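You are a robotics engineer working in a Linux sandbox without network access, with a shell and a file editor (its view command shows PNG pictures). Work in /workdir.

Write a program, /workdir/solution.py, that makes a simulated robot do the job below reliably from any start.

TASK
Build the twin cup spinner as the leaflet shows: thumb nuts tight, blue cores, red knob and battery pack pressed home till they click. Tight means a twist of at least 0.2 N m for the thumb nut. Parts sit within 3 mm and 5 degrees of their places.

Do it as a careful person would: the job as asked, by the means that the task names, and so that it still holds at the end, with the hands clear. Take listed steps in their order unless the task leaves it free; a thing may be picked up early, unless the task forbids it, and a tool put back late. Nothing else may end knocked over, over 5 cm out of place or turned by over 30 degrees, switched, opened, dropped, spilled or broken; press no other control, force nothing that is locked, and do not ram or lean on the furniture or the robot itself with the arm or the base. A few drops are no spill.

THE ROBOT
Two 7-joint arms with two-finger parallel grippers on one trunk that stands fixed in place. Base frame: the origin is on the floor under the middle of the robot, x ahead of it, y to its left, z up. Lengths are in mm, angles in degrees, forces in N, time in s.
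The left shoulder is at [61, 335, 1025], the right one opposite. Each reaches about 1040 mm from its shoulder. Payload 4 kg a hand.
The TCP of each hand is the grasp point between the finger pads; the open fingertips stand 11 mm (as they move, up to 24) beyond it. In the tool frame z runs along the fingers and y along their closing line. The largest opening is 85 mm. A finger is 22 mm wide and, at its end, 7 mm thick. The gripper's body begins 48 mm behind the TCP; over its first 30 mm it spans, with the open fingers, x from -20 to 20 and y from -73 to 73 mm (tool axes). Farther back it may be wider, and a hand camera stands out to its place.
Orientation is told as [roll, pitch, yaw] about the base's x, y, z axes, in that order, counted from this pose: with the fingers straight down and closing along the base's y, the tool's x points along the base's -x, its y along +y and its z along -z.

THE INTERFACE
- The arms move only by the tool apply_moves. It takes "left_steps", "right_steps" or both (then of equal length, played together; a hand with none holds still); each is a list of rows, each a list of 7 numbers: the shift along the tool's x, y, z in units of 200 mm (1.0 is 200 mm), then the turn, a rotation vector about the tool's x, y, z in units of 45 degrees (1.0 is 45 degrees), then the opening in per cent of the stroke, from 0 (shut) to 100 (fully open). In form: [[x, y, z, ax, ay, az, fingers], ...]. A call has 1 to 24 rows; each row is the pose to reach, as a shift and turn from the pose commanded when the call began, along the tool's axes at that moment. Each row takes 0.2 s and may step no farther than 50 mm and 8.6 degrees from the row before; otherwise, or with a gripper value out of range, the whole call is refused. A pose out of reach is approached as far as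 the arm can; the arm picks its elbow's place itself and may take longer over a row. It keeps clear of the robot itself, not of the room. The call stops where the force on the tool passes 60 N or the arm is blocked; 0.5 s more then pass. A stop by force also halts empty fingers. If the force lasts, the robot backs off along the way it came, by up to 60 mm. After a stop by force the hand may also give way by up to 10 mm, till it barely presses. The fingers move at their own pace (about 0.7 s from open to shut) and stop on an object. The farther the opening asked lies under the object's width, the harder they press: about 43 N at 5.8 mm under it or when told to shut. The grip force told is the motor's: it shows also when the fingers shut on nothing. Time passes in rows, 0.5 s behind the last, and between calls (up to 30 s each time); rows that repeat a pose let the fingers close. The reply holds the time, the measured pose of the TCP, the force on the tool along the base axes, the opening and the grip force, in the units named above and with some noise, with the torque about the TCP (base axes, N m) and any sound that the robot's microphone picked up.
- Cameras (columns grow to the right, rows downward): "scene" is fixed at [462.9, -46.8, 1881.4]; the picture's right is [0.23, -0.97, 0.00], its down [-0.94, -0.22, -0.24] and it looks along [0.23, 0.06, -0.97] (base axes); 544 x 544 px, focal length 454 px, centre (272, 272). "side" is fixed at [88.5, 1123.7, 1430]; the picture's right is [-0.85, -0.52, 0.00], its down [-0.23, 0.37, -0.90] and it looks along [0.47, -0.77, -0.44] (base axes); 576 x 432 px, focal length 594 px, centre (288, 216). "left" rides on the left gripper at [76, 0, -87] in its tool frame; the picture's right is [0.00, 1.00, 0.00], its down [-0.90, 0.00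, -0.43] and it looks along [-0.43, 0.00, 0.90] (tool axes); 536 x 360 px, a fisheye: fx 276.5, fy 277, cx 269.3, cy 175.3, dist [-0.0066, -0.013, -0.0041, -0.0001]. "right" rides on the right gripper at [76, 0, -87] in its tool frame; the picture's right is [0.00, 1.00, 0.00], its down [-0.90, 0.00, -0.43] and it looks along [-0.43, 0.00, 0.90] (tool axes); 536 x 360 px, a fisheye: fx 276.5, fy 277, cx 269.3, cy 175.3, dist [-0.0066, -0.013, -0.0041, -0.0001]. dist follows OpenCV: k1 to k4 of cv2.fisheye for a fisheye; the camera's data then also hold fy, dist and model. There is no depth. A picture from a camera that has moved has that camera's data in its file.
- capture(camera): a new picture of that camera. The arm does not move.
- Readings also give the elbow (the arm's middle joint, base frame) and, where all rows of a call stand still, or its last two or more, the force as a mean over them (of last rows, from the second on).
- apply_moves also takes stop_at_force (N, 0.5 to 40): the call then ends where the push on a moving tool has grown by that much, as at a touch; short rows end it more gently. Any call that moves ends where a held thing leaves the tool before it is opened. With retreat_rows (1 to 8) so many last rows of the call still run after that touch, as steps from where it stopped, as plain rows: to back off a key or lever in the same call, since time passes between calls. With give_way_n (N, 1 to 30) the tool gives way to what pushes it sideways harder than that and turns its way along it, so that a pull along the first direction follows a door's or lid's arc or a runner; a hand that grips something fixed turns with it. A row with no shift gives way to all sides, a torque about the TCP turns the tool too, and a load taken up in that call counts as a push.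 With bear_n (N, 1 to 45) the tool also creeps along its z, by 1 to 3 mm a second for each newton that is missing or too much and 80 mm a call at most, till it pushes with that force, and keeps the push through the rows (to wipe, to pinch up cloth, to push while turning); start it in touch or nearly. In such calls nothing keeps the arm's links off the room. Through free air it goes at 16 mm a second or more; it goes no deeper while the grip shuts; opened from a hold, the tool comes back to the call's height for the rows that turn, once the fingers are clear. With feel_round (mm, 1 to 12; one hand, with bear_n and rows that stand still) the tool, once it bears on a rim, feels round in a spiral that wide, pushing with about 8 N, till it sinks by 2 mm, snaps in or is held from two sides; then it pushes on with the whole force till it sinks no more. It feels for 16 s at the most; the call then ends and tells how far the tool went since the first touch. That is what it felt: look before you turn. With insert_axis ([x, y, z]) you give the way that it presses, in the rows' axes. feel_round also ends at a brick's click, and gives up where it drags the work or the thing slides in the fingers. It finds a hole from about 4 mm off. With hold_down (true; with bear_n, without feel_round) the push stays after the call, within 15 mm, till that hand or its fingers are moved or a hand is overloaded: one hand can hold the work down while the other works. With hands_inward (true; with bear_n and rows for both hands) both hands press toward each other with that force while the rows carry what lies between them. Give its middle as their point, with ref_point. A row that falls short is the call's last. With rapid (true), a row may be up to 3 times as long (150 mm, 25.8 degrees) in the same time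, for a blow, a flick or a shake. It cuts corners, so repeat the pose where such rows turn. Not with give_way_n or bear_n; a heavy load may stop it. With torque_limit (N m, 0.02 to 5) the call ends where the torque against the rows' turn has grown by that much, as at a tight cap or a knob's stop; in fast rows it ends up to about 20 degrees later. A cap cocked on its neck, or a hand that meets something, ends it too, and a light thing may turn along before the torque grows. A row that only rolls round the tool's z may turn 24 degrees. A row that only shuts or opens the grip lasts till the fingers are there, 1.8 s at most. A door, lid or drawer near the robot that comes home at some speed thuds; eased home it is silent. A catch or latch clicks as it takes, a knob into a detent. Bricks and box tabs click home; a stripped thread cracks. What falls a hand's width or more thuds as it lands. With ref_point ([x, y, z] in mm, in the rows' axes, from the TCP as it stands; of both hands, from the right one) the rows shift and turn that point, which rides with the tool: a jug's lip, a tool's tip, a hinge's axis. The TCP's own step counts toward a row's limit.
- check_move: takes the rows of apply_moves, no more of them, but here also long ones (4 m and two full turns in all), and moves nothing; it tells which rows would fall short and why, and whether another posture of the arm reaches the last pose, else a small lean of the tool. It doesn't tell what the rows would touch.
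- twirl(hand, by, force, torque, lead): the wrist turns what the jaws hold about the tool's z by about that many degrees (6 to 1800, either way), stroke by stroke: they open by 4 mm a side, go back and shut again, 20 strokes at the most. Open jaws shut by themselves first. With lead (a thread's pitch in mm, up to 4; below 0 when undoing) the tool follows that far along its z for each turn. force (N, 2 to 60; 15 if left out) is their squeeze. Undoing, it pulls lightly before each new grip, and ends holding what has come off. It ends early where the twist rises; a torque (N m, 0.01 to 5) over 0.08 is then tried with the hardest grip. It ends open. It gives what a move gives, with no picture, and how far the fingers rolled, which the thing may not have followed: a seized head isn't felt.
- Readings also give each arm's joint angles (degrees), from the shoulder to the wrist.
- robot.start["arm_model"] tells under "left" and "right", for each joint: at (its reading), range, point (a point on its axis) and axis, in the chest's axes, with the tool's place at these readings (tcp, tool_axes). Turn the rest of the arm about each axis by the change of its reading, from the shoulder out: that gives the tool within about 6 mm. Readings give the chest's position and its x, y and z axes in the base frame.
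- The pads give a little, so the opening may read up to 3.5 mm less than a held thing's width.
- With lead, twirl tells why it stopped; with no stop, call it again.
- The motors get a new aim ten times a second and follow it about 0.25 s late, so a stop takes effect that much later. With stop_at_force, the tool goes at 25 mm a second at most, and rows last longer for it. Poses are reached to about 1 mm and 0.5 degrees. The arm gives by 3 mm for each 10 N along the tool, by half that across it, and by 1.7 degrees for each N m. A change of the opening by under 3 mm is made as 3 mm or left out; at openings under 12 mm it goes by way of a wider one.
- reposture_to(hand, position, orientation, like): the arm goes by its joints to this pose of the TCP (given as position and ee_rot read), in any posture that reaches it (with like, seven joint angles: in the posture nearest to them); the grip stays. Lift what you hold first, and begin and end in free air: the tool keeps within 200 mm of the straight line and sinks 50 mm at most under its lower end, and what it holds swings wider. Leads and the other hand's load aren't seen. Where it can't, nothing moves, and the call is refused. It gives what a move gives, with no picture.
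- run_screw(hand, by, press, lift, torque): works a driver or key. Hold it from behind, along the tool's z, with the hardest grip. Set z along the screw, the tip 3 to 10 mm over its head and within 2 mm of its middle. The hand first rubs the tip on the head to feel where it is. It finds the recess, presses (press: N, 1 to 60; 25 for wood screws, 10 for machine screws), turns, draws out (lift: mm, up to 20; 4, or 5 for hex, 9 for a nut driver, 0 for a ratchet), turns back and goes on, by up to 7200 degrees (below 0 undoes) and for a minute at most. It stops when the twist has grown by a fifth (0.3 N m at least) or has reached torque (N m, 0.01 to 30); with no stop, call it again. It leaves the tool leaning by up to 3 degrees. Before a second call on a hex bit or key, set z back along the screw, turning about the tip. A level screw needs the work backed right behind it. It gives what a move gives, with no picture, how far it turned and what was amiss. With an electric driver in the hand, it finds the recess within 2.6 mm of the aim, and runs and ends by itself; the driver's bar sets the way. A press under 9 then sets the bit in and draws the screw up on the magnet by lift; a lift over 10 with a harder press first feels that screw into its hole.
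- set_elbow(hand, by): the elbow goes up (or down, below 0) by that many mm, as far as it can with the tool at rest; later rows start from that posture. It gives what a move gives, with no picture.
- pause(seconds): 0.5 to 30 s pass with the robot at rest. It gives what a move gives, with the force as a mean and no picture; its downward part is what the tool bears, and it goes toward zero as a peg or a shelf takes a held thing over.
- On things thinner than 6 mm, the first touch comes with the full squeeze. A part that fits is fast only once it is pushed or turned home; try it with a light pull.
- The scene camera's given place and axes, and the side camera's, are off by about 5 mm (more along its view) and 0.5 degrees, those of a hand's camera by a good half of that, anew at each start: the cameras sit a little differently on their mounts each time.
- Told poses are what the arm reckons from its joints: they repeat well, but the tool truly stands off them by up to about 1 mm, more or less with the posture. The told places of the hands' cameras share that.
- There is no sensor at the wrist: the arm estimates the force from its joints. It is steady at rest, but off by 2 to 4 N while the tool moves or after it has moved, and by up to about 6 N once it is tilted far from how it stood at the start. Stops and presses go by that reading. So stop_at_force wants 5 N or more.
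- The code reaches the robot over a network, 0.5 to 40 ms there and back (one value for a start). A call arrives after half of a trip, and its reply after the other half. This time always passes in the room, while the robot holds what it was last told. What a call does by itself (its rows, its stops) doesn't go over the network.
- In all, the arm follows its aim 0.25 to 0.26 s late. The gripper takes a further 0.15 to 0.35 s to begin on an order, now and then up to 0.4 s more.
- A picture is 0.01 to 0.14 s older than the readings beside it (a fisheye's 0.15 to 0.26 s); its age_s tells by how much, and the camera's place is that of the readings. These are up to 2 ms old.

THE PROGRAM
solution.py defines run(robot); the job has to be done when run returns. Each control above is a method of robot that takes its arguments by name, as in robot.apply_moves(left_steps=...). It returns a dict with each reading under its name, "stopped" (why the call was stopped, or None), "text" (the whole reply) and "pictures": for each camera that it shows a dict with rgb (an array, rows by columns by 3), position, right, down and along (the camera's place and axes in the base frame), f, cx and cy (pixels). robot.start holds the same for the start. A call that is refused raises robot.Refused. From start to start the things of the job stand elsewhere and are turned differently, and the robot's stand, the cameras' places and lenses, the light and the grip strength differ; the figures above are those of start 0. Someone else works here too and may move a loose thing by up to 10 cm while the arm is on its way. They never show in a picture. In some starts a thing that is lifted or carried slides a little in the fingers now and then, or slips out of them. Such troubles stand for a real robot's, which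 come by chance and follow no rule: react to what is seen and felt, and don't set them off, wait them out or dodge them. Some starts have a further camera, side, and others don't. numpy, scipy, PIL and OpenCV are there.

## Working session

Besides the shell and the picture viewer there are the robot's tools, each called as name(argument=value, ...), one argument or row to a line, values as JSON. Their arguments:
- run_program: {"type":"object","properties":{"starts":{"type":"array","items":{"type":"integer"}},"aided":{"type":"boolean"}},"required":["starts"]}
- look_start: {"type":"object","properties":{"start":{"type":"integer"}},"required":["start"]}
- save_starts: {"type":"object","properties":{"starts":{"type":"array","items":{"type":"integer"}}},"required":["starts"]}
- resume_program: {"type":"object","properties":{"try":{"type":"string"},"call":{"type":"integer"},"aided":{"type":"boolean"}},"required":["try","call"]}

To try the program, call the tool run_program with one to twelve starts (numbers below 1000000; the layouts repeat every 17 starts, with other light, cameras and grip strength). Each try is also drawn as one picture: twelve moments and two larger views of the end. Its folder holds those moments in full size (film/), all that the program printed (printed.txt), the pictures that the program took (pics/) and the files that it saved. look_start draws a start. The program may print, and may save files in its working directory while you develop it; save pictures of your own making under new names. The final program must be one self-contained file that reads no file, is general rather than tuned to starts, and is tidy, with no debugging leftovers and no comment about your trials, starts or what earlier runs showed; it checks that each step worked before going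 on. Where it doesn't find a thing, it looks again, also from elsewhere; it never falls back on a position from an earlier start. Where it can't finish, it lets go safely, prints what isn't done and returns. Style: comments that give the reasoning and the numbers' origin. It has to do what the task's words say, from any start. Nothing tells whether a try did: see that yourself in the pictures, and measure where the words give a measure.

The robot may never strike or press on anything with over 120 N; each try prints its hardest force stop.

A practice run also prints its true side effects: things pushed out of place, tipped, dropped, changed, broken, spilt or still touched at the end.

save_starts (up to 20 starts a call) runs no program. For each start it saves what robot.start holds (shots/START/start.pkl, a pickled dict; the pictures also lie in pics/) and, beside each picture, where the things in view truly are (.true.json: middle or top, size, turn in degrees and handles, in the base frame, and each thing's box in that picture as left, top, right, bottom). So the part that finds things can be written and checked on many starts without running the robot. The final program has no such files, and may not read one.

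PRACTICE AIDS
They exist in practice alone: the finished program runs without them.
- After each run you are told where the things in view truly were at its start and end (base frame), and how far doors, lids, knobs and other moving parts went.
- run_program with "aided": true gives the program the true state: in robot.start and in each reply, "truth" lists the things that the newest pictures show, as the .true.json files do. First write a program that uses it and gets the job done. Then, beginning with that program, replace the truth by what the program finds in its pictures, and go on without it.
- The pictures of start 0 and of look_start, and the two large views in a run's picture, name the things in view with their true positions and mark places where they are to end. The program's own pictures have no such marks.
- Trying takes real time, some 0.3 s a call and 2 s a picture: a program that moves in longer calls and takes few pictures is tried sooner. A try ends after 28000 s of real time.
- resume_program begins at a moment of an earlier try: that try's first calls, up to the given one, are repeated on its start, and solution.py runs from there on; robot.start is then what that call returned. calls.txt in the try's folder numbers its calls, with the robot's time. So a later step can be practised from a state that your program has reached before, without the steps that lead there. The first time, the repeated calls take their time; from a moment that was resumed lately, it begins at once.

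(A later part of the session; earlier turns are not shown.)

```bash
cd /workdir; cat src/a_geometry.py src/b_shapes.py
```

```text
import functools
import itertools

import cv2
import numpy as np
from scipy.spatial.transform import Rotation

X, Y, Z = np.eye(3)


# ---------------------------------------------------------------- geometry
# Millimetres and degrees throughout; a pose is a 4 x 4 matrix.

def turn(vector):
    return Rotation.from_rotvec(np.asarray(vector, float), degrees=True).as_matrix()


def turn_vector(matrix):
    return Rotation.from_matrix(matrix[:3, :3]).as_rotvec(degrees=True)


def pose(place=(0, 0, 0), axes=None, yaw=0.0):
    out = np.eye(4)
    out[:3, :3] = turn(Z * yaw) if axes is None else axes
    out[:3, 3] = place
    return out


def inverse(frame):
    return pose(-frame[:3, :3].T @ frame[:3, 3], frame[:3, :3].T)


def carry(frame, points):
    return np.asarray(points, float) @ frame[:3, :3].T + frame[:3, 3]


def shifted(frame, by):
    return pose(frame[:3, 3] + by, frame[:3, :3])


def unit(vectors):
    vectors = np.asarray(vectors, float)
    return vectors / np.maximum(np.linalg.norm(vectors, axis=-1, keepdims=True), 1e-9)


def length(vector):
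    return float(np.linalg.norm(vector))


def bearing(vector):
    return float(np.degrees(np.arctan2(vector[1], vector[0])))


def angle_between(a, b):
    return float(np.degrees(np.arccos(np.clip(unit(a) @ unit(b), -1, 1))))


def wrapped(angle):
    return (angle + 180.0) % 360.0 - 180.0


def spread(low, high, step):
    return np.linspace(low, high, int(np.ceil((high - low) / step - 1e-6)) + 1)


class Shape:
    """A rigid thing in its own axes: boxes and rods that fill it, and the edges that a picture shows.

    An edge sample is a point, its tangent, a radius and an outward direction. With a radius the
    sample lies on the axis of a round surface, whose outline depends on the viewpoint.
    """

    def __init__(self, step=3.0):
        self.step = step
        self.boxes, self.rods = [], []
        self.edges = np.zeros((0, 10))
        self._skin = None

    def _add(self, points, tangents, radius=0.0, outward=(0, 0, 0)):
        rows = np.zeros((len(points), 10))
        rows[:, :3], rows[:, 3:6], rows[:, 6], rows[:, 7:] = points, tangents, radius, outward
        self.edges = np.vstack([self.edges, rows])

    def line(self, start, end, radius=0.0, outward=(0, 0, 0)):
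        start, end = np.array(start, float), np.array(end, float)
        count = max(1, int(length(end - start) / self.step + 0.37))
        share = (np.arange(count)[:, None] + 0.5) / count
        self._add(start + (end - start) * share, unit(end - start), radius, outward)

    def ring(self, axis, centre, radius):
        count = max(12, int(2 * np.pi * radius / self.step))
        angle = np.arange(count)[:, None] * 2 * np.pi / count
        a, b = np.eye(3)[(axis + 1) % 3], np.eye(3)[(axis + 2) % 3]
        self._add(np.add(centre, radius * (np.cos(angle) * a + np.sin(angle) * b)),
                  np.cos(angle) * b - np.sin(angle) * a)

    def prism(self, corners, depth):
        """The edges of a flat outline drawn out along the vector depth."""
        corners = np.array(corners, float)
        for a, b in zip(corners, np.roll(corners, 1, axis=0)):
            self.line(a, b)
            self.line(a + depth, b + depth)
            self.line(a, a + depth)

    def box(self, low, high, edges=True, rounding=0.0):
        low, high = np.minimum(low, high), np.maximum(low, high)
        centre, half = (low + high) / 2, (high - low) / 2
        self.boxes.append((centre, half, rounding))
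        for axis, a, b in itertools.product(range(3), (-1, 1), (-1, 1)) if edges else ():
            corner = np.roll([0, a, b], axis)
            middle = centre + corner * (half - rounding)
            along = np.eye(3)[axis] * (half[axis] - rounding)
            self.line(middle - along, middle + along, rounding, unit(corner))

    def rod(self, axis, start, span, radius, edges=True, rims=(0, 1)):
        start = np.array(start, float)
        along = np.eye(3)[axis] * span
        self.rods.append((axis, start + along / 2, radius, abs(span) / 2))
        if edges:
            self.line(start, start + along, radius)
            for end in rims:
                self.ring(axis, start + along * end, radius)

    def fence(self, centre, inner, wall, height, edges=True):
        """Four walls that stand on centre round an opening with the half sides inner."""
        centre = np.array(centre, float)
        outer = np.add(inner, wall)
        for side in (-1, 1):
            self.box(centre + [side * inner[0], -outer[1], 0], centre + [side * outer[0], outer[1], height], False)
            self.box(centre + [-outer[0], side * inner[1], 0], centre + [outer[0], side * outer[1], height], False)
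        for a, b in (inner, outer) if edges else ():
            self.prism(centre + [[a, b, 0], [-a, b, 0], [-a, -b, 0], [a, -b, 0]], Z * height)

    def bounds(self):
        spans = [(c, h) for c, h, _ in self.boxes]
        spans += [(c, np.where(np.arange(3) == axis, h, r)) for axis, c, r, h in self.rods]
        return np.min([c - h for c, h in spans], axis=0), np.max([c + h for c, h in spans], axis=0)

    def hulls(self):
        """The corner points of each solid."""
        signs = np.array(list(itertools.product((-1, 1), repeat=3)))
        out = [c + h * signs for c, h, _ in self.boxes]
        angle = np.arange(16) * np.pi / 8
        for axis, c, r, h in self.rods:
            rim = [np.stack([np.full(16, end), r * np.cos(angle), r * np.sin(angle)], 1) for end in (-h, h)]
            out.append(c + np.roll(np.vstack(rim), axis, axis=1))
        return out

    def skin(self):
        """Points all over the surface, closer together on small solids."""
        if self._skin is None:
            points = []
            for c, h, _ in self.boxes:
                step = np.clip(np.sort(h)[1] / 2, 4, 14)
                grid = np.stack(np.meshgrid(*[spread(-e, e, step) for e in h]), -1).reshape(-1, 3)
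                points.append(c + grid[(np.abs(grid) > h - 1e-6).any(axis=1)])
            for axis, c, r, h in self.rods:
                step = np.clip(r / 2, 4, 14)
                along, angle = np.meshgrid(spread(-h, h, step), spread(0, 2 * np.pi, min(step / r, 0.8)))
                grid = np.stack([along, r * np.cos(angle), r * np.sin(angle)], -1).reshape(-1, 3)
                points.append(c + np.roll(np.vstack([grid, [[h, 0, 0], [-h, 0, 0]]]), axis, axis=1))
            self._skin = np.vstack(points)
        return self._skin

    def distance(self, points):
        """Signed distance of each point from the shape."""
        best = np.full(len(points), np.inf)
        beyond = [np.abs(points - c) - h for c, h, _ in self.boxes]
        for axis, c, r, h in self.rods:
            q = np.roll(points - c, -axis, axis=1)
            beyond.append(np.stack([np.abs(q[:, 0]) - h, np.hypot(q[:, 1], q[:, 2]) - r], 1))
        for q in beyond:
            outside = np.maximum(q, 0)
            best = np.minimum(best, np.sqrt((outside * outside).sum(1)) + np.minimum(q.max(1), 0))
        return best

    def hides(self, eye, points, grow):
        """Which points the shape, grown by that much, covers from the eye (one for all, or one for each)."""
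        ray = np.ascontiguousarray((points - eye).T, np.float32)
        ray[np.abs(ray) < 1e-6] = 1e-6
        eye = np.ascontiguousarray(np.atleast_2d(eye).T, np.float32)
        hidden = np.zeros(len(points), bool)
        for c, h, rounding in self.boxes:
            middle = (np.float32(c[:, None]) - eye) / ray
            half = np.float32(np.maximum(h + grow - 0.3 * rounding, 0.1)[:, None]) / np.abs(ray)
            hidden |= np.maximum((middle - half).max(0), 0) < np.minimum((middle + half).min(0), 1)
        for axis, c, r, h in self.rods:
            o, i, j = np.float32(c[:, None]) - eye, (axis + 1) % 3, (axis + 2) % 3
            level, depth = o[axis] / ray[axis], float(h + grow) / np.abs(ray[axis])
            square = ray[i] ** 2 + ray[j] ** 2
            middle = (ray[i] * o[i] + ray[j] * o[j]) / square
            miss = (ray[i] * o[j] - ray[j] * o[i]) ** 2 / square
            half = np.sqrt(np.maximum(float(r + grow) ** 2 - miss, 0) / square)
            hidden |= (np.maximum(np.maximum(level - depth, middle - half), 0)
                       < np.minimum(np.minimum(level + depth, middle + half), 1))
        return hidden


class Body:
    """A shape at a pose in the robot's base frame."""

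    def __init__(self, kind, shape, frame):
        self.kind, self.shape, self.frame = kind, shape, np.array(frame, float)
        low, high = shape.bounds()
        self.middle, self.radius = (low + high) / 2, length(high - low) / 2
        self.low, self.high = low, high

    @property
    def place(self):
        return self.frame[:3, 3]

    @property
    def centre(self):
        return carry(self.frame, self.middle)

    def at(self, frame):
        return Body(self.kind, self.shape, frame)

    def gap(self, points, most=30.0):
        """The least distance to the points, told exactly up to most."""
        local = carry(inverse(self.frame), points)
        local = local[((local > self.low - most) & (local < self.high + most)).all(1)]
        return min(most, self.shape.distance(local).min()) if len(local) else most


# ---------------------------------------------------------------- the parts
# Sizes are as measured in hand-camera pictures. Every part has the axes that the base has once the part is
# fitted: x runs from the pans to the motor, z up, and the base's origin is the middle of the plate's top.

TABLE_TOP, TRAY_THICKNESS, PLATE_THICKNESS = 740.0, 8.0, 16.3
BLOCK_X, STUD_Y, STUD_TOP = (-35.0, 45.0), 76.0, 84.3
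ARBOR_X, ARBOR_Y, ARBOR_Z, ARBOR_HALF = -22.8, 45.0, 51.9, 111.5
PAN_X, MOTOR_X, BATTERY_XY, GUARD_X = -103.9, 116.0, (126.0, -66.9), 75.4
BLOCK_TOP, BAR_TOP, MOTOR_TOP, SOCKET_TOP = 60.3, 68.2, 73.8, 11.0


def mirrored(half, x):
    """A profile in the plane at x, made of one half (y, z) and its mirror image."""
    return [(x, y, z) for y, z in half] + [(x, -y, z) for y, z in half[::-1]]


def make_shapes():
    s = {kind: Shape(step) for kind, step in dict(
        plate=6, base=4, pan=3, block=4, arbor=3, bar=4, nut=1.7, gear=2.2, core=2.5, battery=2, motor=2.2,
        knob=1.7, guard=4, tray=8).items()}
    s["plate"].box([-158.9, -98.9, -PLATE_THICKNESS], [158.9, 98.9, 0], False)
    corners = np.array([[1, 1, 0], [-1, 1, 0], [-1, -1, 0], [1, -1, 0]]) * [158.9, 98.9, 0]
    for a, b in zip(corners, np.roll(corners, 1, axis=0)):
        s["plate"].line(a, b)
    s["base"].fence([MOTOR_X, 0, 0], (21.65, 21.65), 3.85, SOCKET_TOP)
    s["base"].fence([*BATTERY_XY, 0], (16.6, 24.6), 3.0, SOCKET_TOP)
    s["pan"].box([-50, -28, 0], [50, 28, 2], False)
    s["pan"].fence([0, 0, 0], (48, 26), 2, 18, False)
    s["block"].box([-6.9, -87.8, 0], [6.9, 87.8, 43.8], False)
    s["block"].box([-6.9, -36.35, 0], [6.9, 36.35, BLOCK_TOP], False)
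    s["block"].prism(mirrored([(87.8, 0), (87.8, BLOCK_TOP), (53.65, BLOCK_TOP), (53.65, 43.8), (36.35, 43.8),
                               (36.35, BLOCK_TOP)], -6.9), X * 13.8)
    s["bar"].box([-6.95, -87.85, 0], [6.95, 87.85, 7.7])
    s["guard"].box([-12.9, -95.8, 86.2], [12.9, 95.8, 89.4], False)
    s["guard"].box([-6.7, -19.6, 89.4], [6.7, 19.6, 105])
    s["guard"].prism(mirrored([(80, 86.2), (80, 0), (95.8, 0), (95.8, 89.4)], -12.9), X * 25.8)
    for side in (-1, 1):
        for x in BLOCK_X:
            s["base"].rod(2, [x, side * STUD_Y, 0], STUD_TOP - 1.7, 2.85, rims=(1,))
        s["base"].rod(2, [GUARD_X, side * 88, 0], 16, 2.85, rims=(1,))
        s["base"].fence([PAN_X, side * ARBOR_Y, 0], (50.45, 28.55), 3.5, 2.8)
        for z, inset in ((0, 0.6), (17.8, 0.1)):
            s["pan"].line([-42, side * (28 - inset), z], [42, side * (28 - inset), z])
            s["pan"].line([side * (50 - inset), -20, z], [side * (50 - inset), 20, z])
        s["block"].box([-6.9, side * 53.65, 0], [6.9, side * 87.8, BLOCK_TOP], False)
        s["block"].ring(2, [0, side * STUD_Y, BLOCK_TOP], 3.5)
        s["bar"].ring(2, [0, side * STUD_Y, 7.7], 3.4)
        s["guard"].box([-12.9, side * 80, 0], [12.9, side * 95.8, 89.4], False)
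    s["arbor"].rod(0, [-110.2, 0, 0], 220.4, 7.9)
    for x, thickness in ((-1.4, 3.8), (57, 3.8), (83, 2)):
        s["arbor"].rod(0, [x - thickness / 2, 0, 0], thickness, 11.75)
    s["nut"].rod(2, [0, 0, 0], 13.9, 12.95)
    s["gear"].rod(0, [0, 0, 0], 9.9, 31.4)
    s["gear"].rod(0, [9.9, 0, 0], 14.1, 12.95)
    for end in (0, 1):
        s["nut"].ring(2, [0, 0, 13.9 * end], 3.0)
        s["gear"].ring(0, [24 * end, 0, 0], 8.05)
    s["core"].rod(0, [-54.3, 0, 0], 52.2, 27.95)
    for x, radius in ((0, 26), (-59.9, 23.4)):
        s["core"].rod(0, [x, 0, 0], 6 if x else -3, radius, False)
        s["core"].ring(0, [x, 0, 0], radius)
    s["core"].ring(0, [0, 0, 0], 9.7)
    s["battery"].box([-15.9, -23.8, 0], [15.9, 23.8, 39.6], rounding=1.5)
    s["battery"].line([15.9, -20, 30.8], [15.9, 20, 30.8])
    s["motor"].box([-20.8, -20.8, 0], [20.8, 20.8, MOTOR_TOP], rounding=2.6)
    s["motor"].rod(2, [0, 0, MOTOR_TOP], 11.4, 2.85, rims=(1,))
    s["motor"].rod(0, [-43.4, 0, ARBOR_Z], 22.6, 2.85, rims=())
    s["motor"].rod(0, [-53.2, 0, ARBOR_Z], 9.8, 16.4)
    s["knob"].rod(2, [0, 0, 0], 8, 12.7, rims=(0,))
    s["knob"].rod(2, [0, 0, 8], 7.3, 11.9, rims=(1,))
    s["tray"].box([-165, -130, -TRAY_THICKNESS], [165, 130, 0])
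    return s


SHAPES = make_shapes()
ROUND = {"arbor": 0, "gear": 0, "core": 0, "nut": 2, "knob": 2}  # the axis that each is round about
TWOFOLD = ("plate", "tray", "pan", "block", "bar", "guard")  # the same after half a turn about z
WIDEST = 85.1


def tip_reach(opening):
    """How far the fingertips stand beyond the TCP: they swing on 57.5 mm links, and stand at 11 mm when open."""
    return np.sqrt(57.5 ** 2 - (opening / 2 - 5.7) ** 2) - 33.0


@functools.lru_cache(maxsize=None)
def hand_shape(opening):
    """The gripper, its camera and the wrist in the tool's axes, at a whole number of mm of opening."""
    s, tip, half = Shape(), tip_reach(opening), opening / 2 + 0.15
    for side in (-1, 1):
        s.box([-11, side * half, tip - 38], [11, side * (half + 6.8), tip - 3], False)
        s.box([-8.5, side * half, tip - 4], [8.5, side * (half + 6.8), tip], False)
        s.box([-8, side * (half + 6), tip - 38], [8, side * (half + 14), tip - 11], False)
        s.box([-19.5, side * (half + 1), tip - 62], [19.5, side * (half + 15), tip - 38], False)
        s.box([-14, side * half, tip - 62], [14, side * (half + 32), tip - 43], False)
        s.box([-19.5, side * min(half, 12), -80], [19.5, side * min(half + 50, 73), tip - 55], False)
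    s.box([-30, -38, -150], [30, 38, -62], False)
    return s


def pad_edges(opening):
    """The edges of the finger pads that the hand's own camera sees."""
    s, tip, half = Shape(0.8), tip_reach(opening), opening / 2 + 0.15
    s.box([0, 0, -61], [1, 1, -60], False)
    for side in (-1, 1):
        s.line([-11, side * half, tip - 6], [-11, side * half, tip - 33])
        s.line([-6, side * half, tip], [6, side * half, tip])
        s.line([8.4, side * (half + 1.5), tip], [8.4, side * (half + 6), tip])
        s.line([11, side * (half + 6.5), tip - 4], [11, side * (half + 6.5), tip - 10])
        s.line([11, side * (half + 1.5), tip - 37.5], [11, side * (half + 6), tip - 37.5])
    return s
```

```bash
cd /workdir; cat src/c_vision.py
```

```text
# ---------------------------------------------------------------- pictures and edge fitting

# Colour classes by the logarithms of red over green and blue over green, and by brightness. Each camera's cast is
# taken out first, so that the table top reads TABLE_TINT. The limits run midway between the parts' measured hues.
TABLE_TINT = np.array([0.09, -0.16])
COLOURS = {
    "blue": lambda r, b, light: (r < -0.15) & (b > 0.22),
    "teal": lambda r, b, light: (r < -0.22) & (b < 0.12),
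    "purple": lambda r, b, light: (b > 0.24) & (r > -0.12) & (b > r + 0.02),
    "pink": lambda r, b, light: (r > 0.16) & (b > 0.3 * r - 0.1) & (b < 0.8 * r) & (b > 0),
    "red": lambda r, b, light: (r > 0.42) & (b < 0.08 * r) & (b > -0.55 * r),
    "orange": lambda r, b, light: (r > 0.42) & (b < -0.7 * r) & (b > -1.9 * r) & (light > 70),
    "gold": lambda r, b, light: (r > -0.07) & (b < -0.22 - 1.65 * r) & (light > 30) | (light > 215) & (b < -4 * r - 0.1),
    "black": lambda r, b, light: (light < 88) & (np.abs(r) < 0.17) & (np.abs(b) < 0.17),
    "white": lambda r, b, light: (light > 105) & (np.abs(r) < 0.12) & (np.abs(b - r * 0.3) < 0.105) | (light > 246),
    "wood": lambda r, b, light: (r > 0.17) & (r < 0.45) & (b < -0.22) & (b > -0.22 - 1.65 * r),
    "table": lambda r, b, light: (light > 70) & (np.abs(r - 0.08) < 0.08) & (np.abs(b + 0.17) < 0.07),
}


class View:
    """One picture, its camera's pose and lens, and the hand that blocks part of it."""

    def __init__(self, picture, mount=np.eye(4), hand=None, cast=(0.0, 0.0)):
        axes = Rotation.from_matrix(np.array([picture["right"], picture["down"], picture["along"]]).T)
        self.told = pose(picture["position"], axes.as_matrix())
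        self.frame = self.told @ mount
        self.hand, self.cast = hand, cast
        self.focal = np.array([picture["f"], picture.get("fy", picture["f"])])
        self.middle = np.array([picture["cx"], picture["cy"]]) - 0.5
        self.bend = picture["dist"] if picture.get("model") == "fisheye" else None
        self.rgb = cv2.GaussianBlur(np.asarray(picture["rgb"], np.float32), (0, 0), 0.5)
        self.size = np.array(self.rgb.shape[1::-1])
        red, green, blue = np.moveaxis(self.rgb, 2, 0)
        # Shadows change brightness and hardly hue, so hue counts for more in an edge's strength.
        self.channels = np.stack([(red + green + blue) / 3, red - green, (red + green) / 2 - blue], -1)

    @property
    def place(self):
        return self.frame[:3, 3]

    def hues(self):
        smooth = cv2.GaussianBlur(self.rgb, (0, 0), 0.7) + 6
        return np.log(smooth[..., ::2] / smooth[..., 1:2])

    def coloured(self, *names):
        red, blue = np.moveaxis(self.hues() - self.cast, 2, 0)
        return np.any([COLOURS[name](red, blue, self.channels[..., 0]) for name in names], axis=0)

    def table_hues(self):
        """The hues at an even grid over the table. Its top lies midway between the white plate and the wood."""
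        grid = np.stack(np.meshgrid(spread(520, 940, 8), spread(-540, 540, 8), [TABLE_TOP]), -1).reshape(-1, 3)
        pixels = self.project(grid)
        column, row = np.rint(pixels[self.inside(pixels) & (unit(grid - self.place)[:, 2] < -0.5)]).astype(int).T
        hues = self.hues()[row, column][self.channels[row, column, 0] > 90]
        return hues[np.abs(hues - np.median(hues, axis=0)).max(1) < 0.3] if len(hues) else hues

    def _bent(self, angle):
        return 1 + sum(k * angle ** (2 * n + 2) for n, k in enumerate(self.bend))

    def project(self, points):
        local = (np.asarray(points, float) - self.place) @ self.frame[:3, :3]
        if self.bend is None:
            scale = 1 / np.maximum(local[..., 2], 1.0)
        else:
            radius = np.maximum(np.hypot(local[..., 0], local[..., 1]), 1e-9)
            angle = np.minimum(np.arctan2(radius, local[..., 2]), 1.5)
            scale = angle * self._bent(angle) / radius
        return self.middle + self.focal * local[..., :2] * scale[..., None]

    def rays(self, pixels):
        flat = (np.asarray(pixels, float) - self.middle) / self.focal
        if self.bend is not None:
            angle = radius = np.maximum(np.linalg.norm(flat, axis=-1, keepdims=True), 1e-9)
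            for _ in range(6):
                angle = radius / self._bent(angle)
            flat = flat * np.tan(np.minimum(angle, 1.5)) / radius
        return unit(np.concatenate([flat, np.ones_like(flat[..., :1])], -1)) @ self.frame[:3, :3].T

    def on_level(self, pixels, height):
        rays = self.rays(pixels)
        return self.place + rays * (height - self.place[2]) / np.minimum(rays[..., 2:], -0.05)

    def inside(self, pixels, border=5):
        good = ((pixels > border) & (pixels < self.size - border)).all(-1)
        if self.bend is not None:
            # The fisheye's picture ends in a black ring, about 1.03 focal lengths from its middle.
            good &= np.linalg.norm((pixels - self.middle) / self.focal, axis=-1) < 1.0
        return good

    def read(self, image, pixels):
        pixels = np.asarray(pixels, np.float32)
        return cv2.remap(image, pixels[..., 0], pixels[..., 1], cv2.INTER_LINEAR, borderMode=cv2.BORDER_REPLICATE)

    def slope(self, points, normals):
        """Pixels along each normal for each mm that its point moves."""
        here = self.project(points)
        return np.stack([((self.project(points + 0.05 * e) - here) * normals).sum(1) / 0.05 for e in (X, Y, Z)], 1)

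    def covered(self, points, bodies, grow=0.3):
        hidden = np.zeros(len(points), bool)
        rays = unit(points - self.place)
        for body in bodies:
            toward = body.centre - self.place
            near = np.linalg.norm(np.cross(rays, toward), axis=1) < body.radius + 2
            if near.any():
                back = inverse(body.frame)
                hidden[near] |= body.shape.hides(carry(back, self.place), carry(back, points[near]), grow)
        return hidden


class Outline:
    """The edge samples of a body that a view shows, with the strength of the picture's edges across each."""

    PITCH = 0.5

    def __init__(self, view, body, others, reach):
        self.view, self.body = view, body
        eye = carry(inverse(body.frame), view.place)
        edges = body.shape.edges
        sharp, curved = edges[edges[:, 6] == 0], edges[edges[:, 6] > 0]
        points, tangents = [sharp[:, :3]], [sharp[:, 3:6]]
        toward = eye - curved[:, :3]
        toward -= curved[:, 3:6] * (toward * curved[:, 3:6]).sum(1, keepdims=True)
        lean = np.minimum(curved[:, 6:7] / np.maximum(np.linalg.norm(toward, axis=1, keepdims=True), 1e-6), 1)
        for side in (-1, 1):
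            out = side * unit(np.cross(curved[:, 3:6], toward)) * np.sqrt(1 - lean ** 2) + unit(toward) * lean
            keep = (lean[:, 0] < 0.5) & (~curved[:, 7:].any(1) | ((out * curved[:, 7:]).sum(1) > 0.69))
            points.append((curved[:, :3] + out * curved[:, 6:7])[keep])
            tangents.append(curved[keep, 3:6])
        points, tangents = np.vstack(points), np.vstack(tangents)
        keep = ~body.shape.hides(eye, points, -0.25)
        world = carry(body.frame, points)
        pixels = view.project(world)
        along = view.project(carry(body.frame, points + tangents * 0.2)) - pixels
        keep &= view.inside(pixels) & (np.abs((unit(points - eye) * tangents).sum(1)) < 0.97)
        blockers = [b for b in others if b is not body]
        keep[keep] = ~view.covered(world[keep] + unit(view.place - world[keep]) * 2.5, blockers)
        if view.hand is not None and body.kind != "fingers":
            keep[keep] = ~view.covered(world[keep], [view.hand], 1.0)
        keep[keep] = ~self._crowded(body.shape, eye, points[keep], tangents[keep], view.focal[0])
        self.points, self.pixels, along = points[keep], pixels[keep], unit(along[keep])
        self.normals = along[:, ::-1] * [1, -1]
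        self.offsets = np.arange(-reach - 1, reach + 1.01, self.PITCH)
        self.strength = np.zeros((len(self.points), len(self.offsets)))
        if len(self.points):
            steps = np.arange(-reach - 1.5, reach + 1.51, self.PITCH)[None, :, None] * self.normals[:, None]
            profile = sum(view.read(view.channels, self.pixels[:, None] + steps + k * along[:, None])
                          for k in (-1, 0, 1)) / 3
            light = 25 + profile[..., 0].mean(1, keepdims=True)
            self.strength = np.linalg.norm(profile[:, 2:] - profile[:, :-2], axis=2) / light

    @staticmethod
    def _crowded(shape, eye, points, tangents, focal):
        """Creases within 4 pixels of the body's border: the border's stronger edge would be taken for them."""
        rays = unit(points - eye)
        across = unit(np.cross(tangents, rays)) * np.linalg.norm(points - eye, axis=1, keepdims=True) / focal
        tests = np.vstack([points + 25 * rays + k * across for k in (-0.5, 0.5, -4, 4)])
        within = shape.hides(eye, tests, 0.0).reshape(4, -1)
        return within[:2].all(0) & ~within[2:].all(0)

    def world(self):
        return carry(self.body.frame, self.points)

    def rate(self, frame):
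        """Pixels across each edge for a shift (mm) and turn (degrees) of the body in that frame's axes."""
        world = self.world()
        slope = self.view.slope(world, self.normals)
        spin = np.cross(world - frame[:3, 3], slope) * np.pi / 180
        return np.hstack([slope @ frame[:3, :3], spin @ frame[:3, :3]])

    def match(self, reach):
        """Picks each sample's nearest strong edge: its offset in pixels and a weight from 0 to 1."""
        s = self.strength
        peak = np.zeros_like(s, bool)
        peak[:, 1:-1] = (s[:, 1:-1] >= s[:, :-2]) & (s[:, 1:-1] > s[:, 2:])
        worth = peak * s / (s + 0.15) * np.exp(-0.5 * (self.offsets / (0.8 * reach)) ** 2)
        rows, best = np.arange(len(s)), np.clip(worth.argmax(1), 1, s.shape[1] - 2)
        before, top, after = s[rows, best - 1], s[rows, best], s[rows, best + 1]
        fine = np.clip(0.5 * (before - after) / np.minimum(before - 2 * top + after, -1e-9), -1, 1)
        return self.offsets[best] + fine * self.PITCH, peak[rows, best] * top ** 2 / (top ** 2 + 0.04 ** 2)

    def hits(self):
        """For each sample, from 0 to 1, how well it lies on an edge of the picture."""
        offset, weight = self.match(1.5)
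        return weight * np.exp(-0.5 * offset ** 2)


def twisted(frame, about, twist):
    """The frame after a shift and turn that are given in the axes of the frame about."""
    return about @ pose(twist[:3], turn(twist[3:])) @ inverse(about) @ frame


class Freedom:
    """Lets bodies or views move together: each in the axes of a frame, by about sigma (3 x mm, 3 x degrees)."""

    def __init__(self, sigma, things, frames):
        self.sigma = np.maximum(np.array(sigma, float), 1e-4)
        self.members = list(zip(things, [np.array(frame) for frame in frames]))
        self.total = np.zeros(6)
        self.doubt = self.sigma

    def apply(self, twist):
        self.total = self.total + twist
        for thing, frame in self.members:
            thing.frame = twisted(thing.frame, frame, twist)

    def rate(self, outline):
        out = np.zeros((len(outline.points), 6))
        for thing, frame in self.members:
            if thing is outline.body or thing is outline.view:
                out += outline.rate(frame) * (1 if thing is outline.body else -1)
        return out


def search(pairs, freedom, spans, others):
    """Tries a grid of twists, spans wide to each side, and applies the one that meets most edges."""
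    outlines = [o for o in (Outline(view, body, others, 22) for view, body in pairs) if len(o.points)]
    if not outlines:
        return
    rate = np.vstack([freedom.rate(o) for o in outlines])
    strength = np.vstack([o.strength for o in outlines])
    strength = cv2.GaussianBlur(np.float32(strength / (strength + 0.12)), (7, 1), 1.2)
    strength[:, [0, -1]] = np.median(strength)
    # The grid's steps move the outline by about 1.3 pixels each.
    speed = np.sqrt((rate ** 2).mean(0))
    steps = [np.linspace(-s, s, 2 * min(int(s * v / 0.9) + (s > 0), 14) + 1) for s, v in zip(spans, speed)]
    grid = np.stack(np.meshgrid(*steps), -1).reshape(-1, 6)
    stride = 1 + len(grid) * len(rate) // 2000000
    rate, strength = rate[::stride], strength[::stride]
    cell = np.clip(np.rint(grid @ rate.T / Outline.PITCH).astype(int) + strength.shape[1] // 2, 0,
                   strength.shape[1] - 1)
    score = strength[np.arange(len(rate)), cell].mean(1)
    score -= 0.004 * ((grid / np.maximum(spans, 1e-6)) ** 2).sum(1)
    freedom.apply(grid[score.argmax()])


def fit(pairs, freedoms, others, reaches=(3, 2, 1.5)):
    """Moves the freedoms till the bodies' edges lie on those of the pictures (robust Gauss-Newton)."""
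    prior = np.concatenate([f.sigma for f in freedoms]) ** -2.0
    for reach in reaches:
        outlines = [o for o in (Outline(view, body, others, reach) for view, body in pairs) if len(o.points)]
        if not outlines:
            return
        rate = np.vstack([np.hstack([f.rate(o) for f in freedoms]) for o in outlines])
        offset, weight = np.hstack([o.match(reach) for o in outlines])
        total, step = np.concatenate([f.total for f in freedoms]), np.zeros(len(prior))
        for scale in (0.6, 0.45, 0.3, 0.3, 0.3):
            # Neighbouring samples err together, so each counts as if it were good to a pixel only.
            share = weight / (1 + ((offset - rate @ step) / (scale * reach)) ** 2) ** 2
            normal = rate.T @ (rate * share[:, None]) + np.diag(prior)
            step = np.linalg.solve(normal, rate.T @ (share * offset) - prior * total)
        doubts = np.sqrt(np.diag(np.linalg.inv(normal)))
        for n, freedom in enumerate(freedoms):
            freedom.apply(step[6 * n:6 * n + 6])
            freedom.doubt = doubts[6 * n:6 * n + 6]
```

```bash
cd /workdir; cat src/d_finding.py
```

```text
# ---------------------------------------------------------------- finding parts

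WORK_DEPTH = 910.0  # Beyond this x no hand gets down to the table; the leaflet stands there.
CHANCE = np.random.default_rng(0)
UPRIGHT, ON_BACK, ON_FRONT, ON_LEFT, ON_RIGHT, UPSIDE_DOWN = (
    turn(v) for v in (0 * X, -90 * Y, 90 * Y, -90 * X, 90 * X, 180 * X))


def patch(low, high):
    shape = Shape()
    shape.box(low, high, False)
    return shape


class Look:
    """What tells a kind of part: its colour, a mark that shows which way it lies, and the ways it can lie."""

    def __init__(self, colour, count, rests, cradle=0.0, mark=None):
        self.colour, self.count, self.rests, self.cradle, self.mark = colour, count, rests, cradle, mark


# The first rest is the usual one; cradle is how high the tray's cradles hold a part's lowest point.
LOOKS = {
    "plate": Look("white", 1, [UPRIGHT]),
    "tray": Look("wood", 2, [UPRIGHT]),
    "core": Look("blue", 2, [UPRIGHT, ON_BACK, ON_FRONT], 15.5),
    "pan": Look("pink", 2, [UPRIGHT, UPSIDE_DOWN, ON_LEFT]),
    "guard": Look("purple", 1, [UPRIGHT, ON_BACK]),
    "block": Look("teal", 2, [UPRIGHT, ON_BACK]),
    "motor": Look("teal", 1, [UPRIGHT, ON_BACK, ON_LEFT, ON_RIGHT], 0, ("gold", patch([-54, -15, 37], [-43, 15, 67]))),
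    "arbor": Look("white", 2, [UPRIGHT], 11.5, ("gold", patch([79, -11, -11], [87, 11, 11]))),
    "gear": Look("gold", 2, [UPRIGHT, ON_BACK, ON_FRONT], 16.2),
    "bar": Look("black", 2, [UPRIGHT, ON_BACK], 10.0),
    "battery": Look("black", 1, [UPRIGHT, ON_BACK, ON_FRONT, ON_LEFT, ON_RIGHT, UPSIDE_DOWN], 0,
                    ("orange", patch([15, -24, 30], [16.5, 24, 40]))),
    "knob": Look("red", 1, [UPRIGHT, ON_BACK]),
    "nut": Look("gold", 4, [UPRIGHT, ON_BACK]),
}


class Rays:
    """Sample rays through the pixels of a colour (worth more than 0) and through those around them (less)."""

    def __init__(self, kind, views, known, near, reach, count=900):
        look, rows = LOOKS[kind], []
        front = next(body.place[0] for body in known if body.kind == "table")
        solid = [body for body in known if body.kind in LOOKS and (body.kind != "tray" or kind == "tray")]
        for view in views:
            own = view.coloured(look.colour)
            mark = view.coloured(look.mark[0]) if look.mark else np.zeros_like(own)
            # The pixels of another part may lie in front of this one, so they count less than bare ground.
            bare = view.coloured("table", "white" if kind == "tray" else "wood")
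            close = cv2.dilate(own.astype(np.uint8), np.ones((19, 19))) > 0
            step = 1 if kind in ("nut", "knob") else 2
            row, column = np.array(np.nonzero(close[::step, ::step])) * step
            pixels = np.stack([column, row], 1)
            ends = view.on_level(pixels, TABLE_TOP - 10)
            rays = unit(ends - view.place)
            keep = view.inside(pixels) & (rays[:, 2] < -0.45) & (ends[:, 0] < WORK_DEPTH + 60)
            keep &= view.on_level(pixels, TABLE_TOP)[:, 0] > front
            keep &= np.linalg.norm(np.cross(rays, near - view.place), axis=1) < reach
            keep[keep] = ~view.covered(ends[keep], solid, 1.5)
            if view.hand is not None:
                keep[keep] = ~view.covered(ends[keep], [view.hand], 2.5)
            worth = np.where(own, 1.0, np.where(bare, -1.0, -0.1 if kind == "tray" else -0.4))[row, column]
            rows.append(np.column_stack([np.tile(view.place, (len(ends), 1)), ends, worth, mark[row, column]])[keep])
        rows = np.vstack(rows)
        marks = rows[rows[:, 7] > 0]
        self.marks = marks[CHANCE.permutation(len(marks))[:80]]
        self.mark_worth = 3.0 * len(marks) / max(len(self.marks), 1)
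        # Rays of the colour itself are the rarer ones and tell more, so up to half of the sample goes to them.
        parts = [part.copy() for part in (rows[rows[:, 6] > 0], rows[rows[:, 6] <= 0])]
        for part in parts:
            part[:, 6] *= max(len(part) / (count // 2), 1)
        self.rows = np.vstack([part[CHANCE.permutation(len(part))[:count // 2]] for part in parts])
        self.kind = kind

    def score(self, axes, places, stride=1):
        def hits(shape, rows, grow=0.0):
            eyes, ends = (np.matmul(rows[None, :, k:k + 3] - places[:, None], axes).reshape(-1, 3) for k in (0, 3))
            return shape.hides(eyes, ends, grow).reshape(len(places), -1)

        # The colour has to end where the part does: what spills over its outline belongs to something larger.
        rows = self.rows[::stride]
        inner, own = hits(SHAPES[self.kind], rows), rows[:, 6] > 0
        spill = hits(SHAPES[self.kind], rows[own], 6.0) & ~inner[:, own]
        total = (inner @ rows[:, 6] - 0.5 * spill @ rows[own, 6]) * stride
        if len(self.marks):
            total += hits(LOOKS[self.kind].mark[1], self.marks).sum(1) * self.mark_worth
        return total


def guesses(kind, views, known, near, reach, rests, loose):
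    """The poses that cover most of a part's colour, best first, by random trials and their refinement.

    A part that is not loose stands level; a loose one may also lean on something.
    """
    model = Body(kind, SHAPES[kind], np.eye(4))
    rays = Rays(kind, views, known, near, reach + model.radius)
    seeds = rays.rows[rays.rows[:, 6] > 0]
    if len(seeds) < 20:
        return []
    count, lines, brood = 500 + 300 * len(rests), 8, 16
    rest = np.array(rests)[CHANCE.integers(len(rests), size=count)]
    axes = turn(np.outer(CHANCE.uniform(0, 360, count), Z)) @ rest
    floors = [0.0] if kind in ("plate", "tray") else [0.0, TRAY_THICKNESS, TRAY_THICKNESS + LOOKS[kind].cradle]
    heights = TABLE_TOP + CHANCE.choice(floors, count) + np.abs(rest[:, 2]) @ (model.high - model.middle)
    seeds = seeds[CHANCE.integers(len(seeds), size=count)]
    centres = seeds[:, :3] + (seeds[:, 3:6] - seeds[:, :3]) * ((heights - seeds[:, 2]) / (seeds[:, 5] - seeds[:, 2]))[:, None]

    def rated(axes, centres, stride=1):
        far = (np.linalg.norm((centres - near)[:, :2], axis=1) > reach) | (centres[:, 0] > WORK_DEPTH)
        return rays.score(axes, centres - axes @ model.middle, stride) - 1e6 * far

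    # No spot gets more than half of the lines of search, lest one patch of colour take them all.
    scores, best = rated(axes, centres, 3), []
    for n in np.argsort(-scores):
        if len(best) < lines and sum(length(centres[n] - centres[k]) < 1.5 * model.radius for k in best) < lines // 2:
            best.append(n)
    best = (best * lines)[:lines]
    axes, centres = axes[best], centres[best]
    for size in np.geomspace(0.3 * model.radius + 2, 0.7, 12):
        wobble = CHANCE.normal(size=(lines, brood, 6)) * size * CHANCE.choice([0.15, 1], (lines, brood, 6))
        wobble[:, 0] = 0
        wobble *= [1, 1, 0.3 * (len(floors) > 1), 0.7 * loose, 0.7 * loose, 1]
        new_axes = turn(np.degrees(wobble[..., 3:].reshape(-1, 3)) / model.radius) @ np.repeat(axes, brood, 0)
        new_centres = (centres[:, None] + wobble[..., :3]).reshape(-1, 3)
        scores = rated(new_axes, new_centres)
        best = scores.reshape(lines, brood).argmax(1) + brood * np.arange(lines)
        axes, centres, scores = new_axes[best], new_centres[best], scores[best]
    return [(scores[n], model.at(pose(centres[n] - axes[n] @ model.middle, axes[n])))
            for n in np.argsort(-scores) if scores[n] > 0]


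def edge_hits(body, views, others):
    return np.concatenate([Outline(view, body, others, 1.5).hits() for view in views])


def support(body, views, others):
    """How well the views bear a body out: the share of its visible edges that they show."""
    hits = edge_hits(body, views, others)
    return hits.sum() / (len(hits) + 8)


def evidence(body, views, others):
    """Ranks poses of one part: an edge that shows counts for a pose, one that fails to counts against it."""
    return (edge_hits(body, views, others) - 0.45).sum()


def refine(bodies, views, others, sigma, spans=(), reaches=(3, 2, 1.5)):
    """Fits bodies that move as one to the views, first by a search over each of the spans.

    Shifts and turns are about the first body's centre, in level axes with x along its longest side.
    """
    first = bodies[0]
    frame = pose(first.centre, yaw=bearing(first.frame[:3, (first.high - first.low).argmax()]))
    freedom = Freedom(sigma, bodies, [frame] * len(bodies))
    pairs = [(view, body) for view in views for body in bodies]
    for span in spans:
        search(pairs, freedom, span, others + bodies)
    fit(pairs, [freedom], others + bodies, reaches)


def levelled(body):
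    """The body with its steepest axis set upright."""
    axes = body.frame[:3, :3]
    axis = np.abs(axes[2]).argmax()
    up = axes[:, axis] * np.sign(axes[2, axis])
    level = turn(unit(np.cross(up, Z)) * angle_between(up, Z)) @ axes
    return body.at(pose(body.centre - level @ body.middle, level))


def ground(points, known):
    """The height of the table, tray or plate under each point."""
    height = np.full(len(points), TABLE_TOP)
    for body in known:
        if body.kind in ("tray", "plate"):
            local = carry(inverse(body.frame), points)
            height[(np.abs(local[:, :2]) < body.high[:2]).all(1)] = body.place[2]
    return height


def lowered(body, known):
    """The body moved up or down till it just touches the ground."""
    skin = carry(body.frame, body.shape.skin())
    return body.at(shifted(body.frame, Z * (ground(skin, known) - skin[:, 2]).max()))


def ways_to_lie(body, known):
    """The poses near the body's in which it can be at rest: level, on its cradle, or leaning on a board's edge."""
    level = lowered(levelled(body), known)
    ways = [level]
    if LOOKS[body.kind].cradle:
        ways.append(level.at(shifted(level.frame, Z * LOOKS[body.kind].cradle)))
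    for board in (b for b in known if b.kind in ("tray", "plate")):
        local = carry(inverse(board.frame), body.centre)[:2]
        beyond = np.abs(local) - board.high[:2]
        if -3 < beyond.max() < body.radius:
            outward = board.frame[:3, beyond.argmax()] * np.sign(local[beyond.argmax()])
            for angle in (8, 16, 28, 42):
                axes = turn(np.cross(Z, outward) * angle) @ level.frame[:3, :3]
                ways.append(lowered(body.at(pose(body.centre - axes @ body.middle, axes)), known))
    return ways


def settle(body, views, known):
    """Fits a loose part in each way that it can lie, and freely. Returns the evidence for the best, and the best."""
    board = body.kind in ("plate", "tray")
    slide = [5 + body.radius / 10, 0, 0, 0, 0, 0]
    options = []
    for way in [lowered(levelled(body), [])] if board else ways_to_lie(body, known):
        lean = 0 if np.abs(way.frame[2, :3]).max() > 0.9999 else 4
        refine([way], views, known, [8, 8, 0.3, lean, lean, 5], [[6, 6, 0, 0, 0, min(200 / body.radius, 4)], slide])
        options.append((evidence(way, views, known), way))
    if not board:
        free = body.at(body.frame)
        refine([free], views, known, [5, 5, 4, 8, 8, 5], [slide], (4, 3, 2, 1.5))
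        # A free fit always matches a little better than a bound one, so it has to win by a margin.
        hits = edge_hits(free, views, known)
        options.append(((hits - 0.53).sum(), free))
    best = max(options, key=lambda pair: pair[0])
    if body.kind in ("arbor", "core"):
        # Their outlines are nearly the same end for end; the collars or the bore tell.
        other = best[1].at(best[1].frame @ pose(2 * body.middle, yaw=180))
        refine([other], views, known, [5, 2, 0.3, 0, 0, 1], [slide])
        best = max(best, (evidence(other, views, known), other), key=lambda pair: pair[0])
    return best


def find(kind, views, known, near=(700, 0, TABLE_TOP), reach=700, anyhow=False):
    """The likeliest part of a kind that the known bodies don't account for; None if the views show none."""
    rests = LOOKS[kind].rests if anyhow or kind == "battery" else [UPRIGHT]
    loose = anyhow or kind in ("nut", "knob", "battery", "motor", "pan")
    decoys = []
    for _ in range(3):
        options = guesses(kind, views, known + decoys, np.array(near, float), reach, rests, loose)
        found, tried = [], []
        for score, body in options:
            if len(tried) < 3 and score > 0.4 * options[0][0] and not any(alike(body, other) for other in tried):
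                tried.append(body)
                weight, body = settle(body, facing(views, body), known)
                # True parts show over 0.6 of their edges, and mere patches of their colour under 0.45.
                if support(body, facing(views, body), known) > 0.5:
                    found.append((weight * np.sqrt(score), body))
        if found or not tried:
            return max(found, key=lambda pair: pair[0])[1] if found else None
        decoys += tried
    return None


def facing(views, body, most=3):
    """The few views that show a body best: near, and not at the picture's rim."""
    def worth(view):
        toward = body.centre - view.place
        return view.focal[0] / length(toward) * max(unit(toward) @ view.frame[:3, 2] - 0.5, 0.0)

    ranked = sorted(views, key=worth, reverse=True)[:most]
    return [view for view in ranked if worth(view) >= 0.3 * worth(ranked[0])]


def alike(body, other):
    """Whether two poses of a kind fill about the same space in the same way."""
    apart = turn_vector(inverse(body.frame) @ other.frame)
    if body.kind in ROUND:
        apart = angle_between(body.frame[:3, ROUND[body.kind]], other.frame[:3, ROUND[body.kind]])
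    elif body.kind in TWOFOLD:
        apart = min(length(apart), length(turn_vector(inverse(body.frame) @ other.frame @ pose(yaw=180))))
    return length(apart) < 12 and length(body.centre - other.centre) < 8


def find_table(views):
    """The table as a body, its origin on the front edge: there the top's colour gives way to the floor's."""
    xs = spread(400, 580, 2)
    grid = np.stack(np.meshgrid(xs, spread(-500, 500, 10), [TABLE_TOP]), -1)[:, :, 0]
    votes = np.zeros(len(xs))
    for view in views:
        pixels = view.project(grid)
        seen = view.inside(pixels)
        if view.hand is not None:
            seen &= ~view.covered(grid.reshape(-1, 3), [view.hand], 3).reshape(seen.shape)
        light = view.read(view.channels, pixels)[..., 0] * view.read(np.float32(view.coloured("table")), pixels)
        votes[3:-3] += ((light[:, 6:] - light[:, :-6]) * (seen[:, 6:] & seen[:, :-6])).sum(0)
    return Body("table", patch([0, -900, -40], [700, 900, 0]), pose([xs[votes.argmax()], 0, TABLE_TOP]))


def find_base(views, known):
    """The plate and what stands on it. The plate's outline fits either way round; the fittings tell which."""
    plate = find("plate", views, known)
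    if plate is None:
        return [], 0.0
    options = []
    for yaw in (0, 180):
        frame = pose([*plate.place[:2], TABLE_TOP + PLATE_THICKNESS], yaw=bearing(plate.frame[:3, 0]) + yaw)
        work = [Body(kind, SHAPES[kind], frame) for kind in ("plate", "base")]
        refine(work, views, known, [5, 5, 0, 0, 0, 3], [[5, 5, 0, 0, 0, 2]])
        options.append((work, support(work[1], views, known + work)))
    return max(options, key=lambda pair: pair[1])


def calibrate(cameras, groups, known):
    """Fits each hand camera's seat on its mount, with the hand's own pads and groups of bodies on the table.

    The pads fix the camera's place in the tool, and the things seen from several places fix its axes.
    """
    pairs, freedoms = [], []
    for views in cameras:
        mount = Freedom([2.5, 2.5, 2.5, 0.3, 0.3, 0.3], views, [view.frame for view in views])
        errors = [inverse(view.told) @ view.frame for view in views]
        mount.total = np.concatenate([errors[0][:3, 3], turn_vector(errors[0])])
        freedoms.append(mount)
        for view in views:
            # The arm's own error moves hand and camera together, differently in each posture.
            pads = Body("fingers", pad_edges(WIDEST), view.hand.frame)
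            freedoms.append(Freedom([0.6, 0.6, 0.6, 0.1, 0.1, 0.12], [view, pads], [pads.frame] * 2))
            pairs += [(view, body) for body in [pads] + sum(groups, [])]
    for group in groups:
        rise = 0 if group[0].kind == "plate" else 3
        freedoms.append(Freedom([5, 5, rise, 0, 0, 3], group, [pose(group[0].centre)] * len(group)))
    fit(pairs, freedoms, known, (5, 4, 3, 2, 2, 1.5))
    mounts = [pose(f.total[:3], turn(f.total[3:])) for f in freedoms if f.sigma[0] == 2.5]
    return mounts
```

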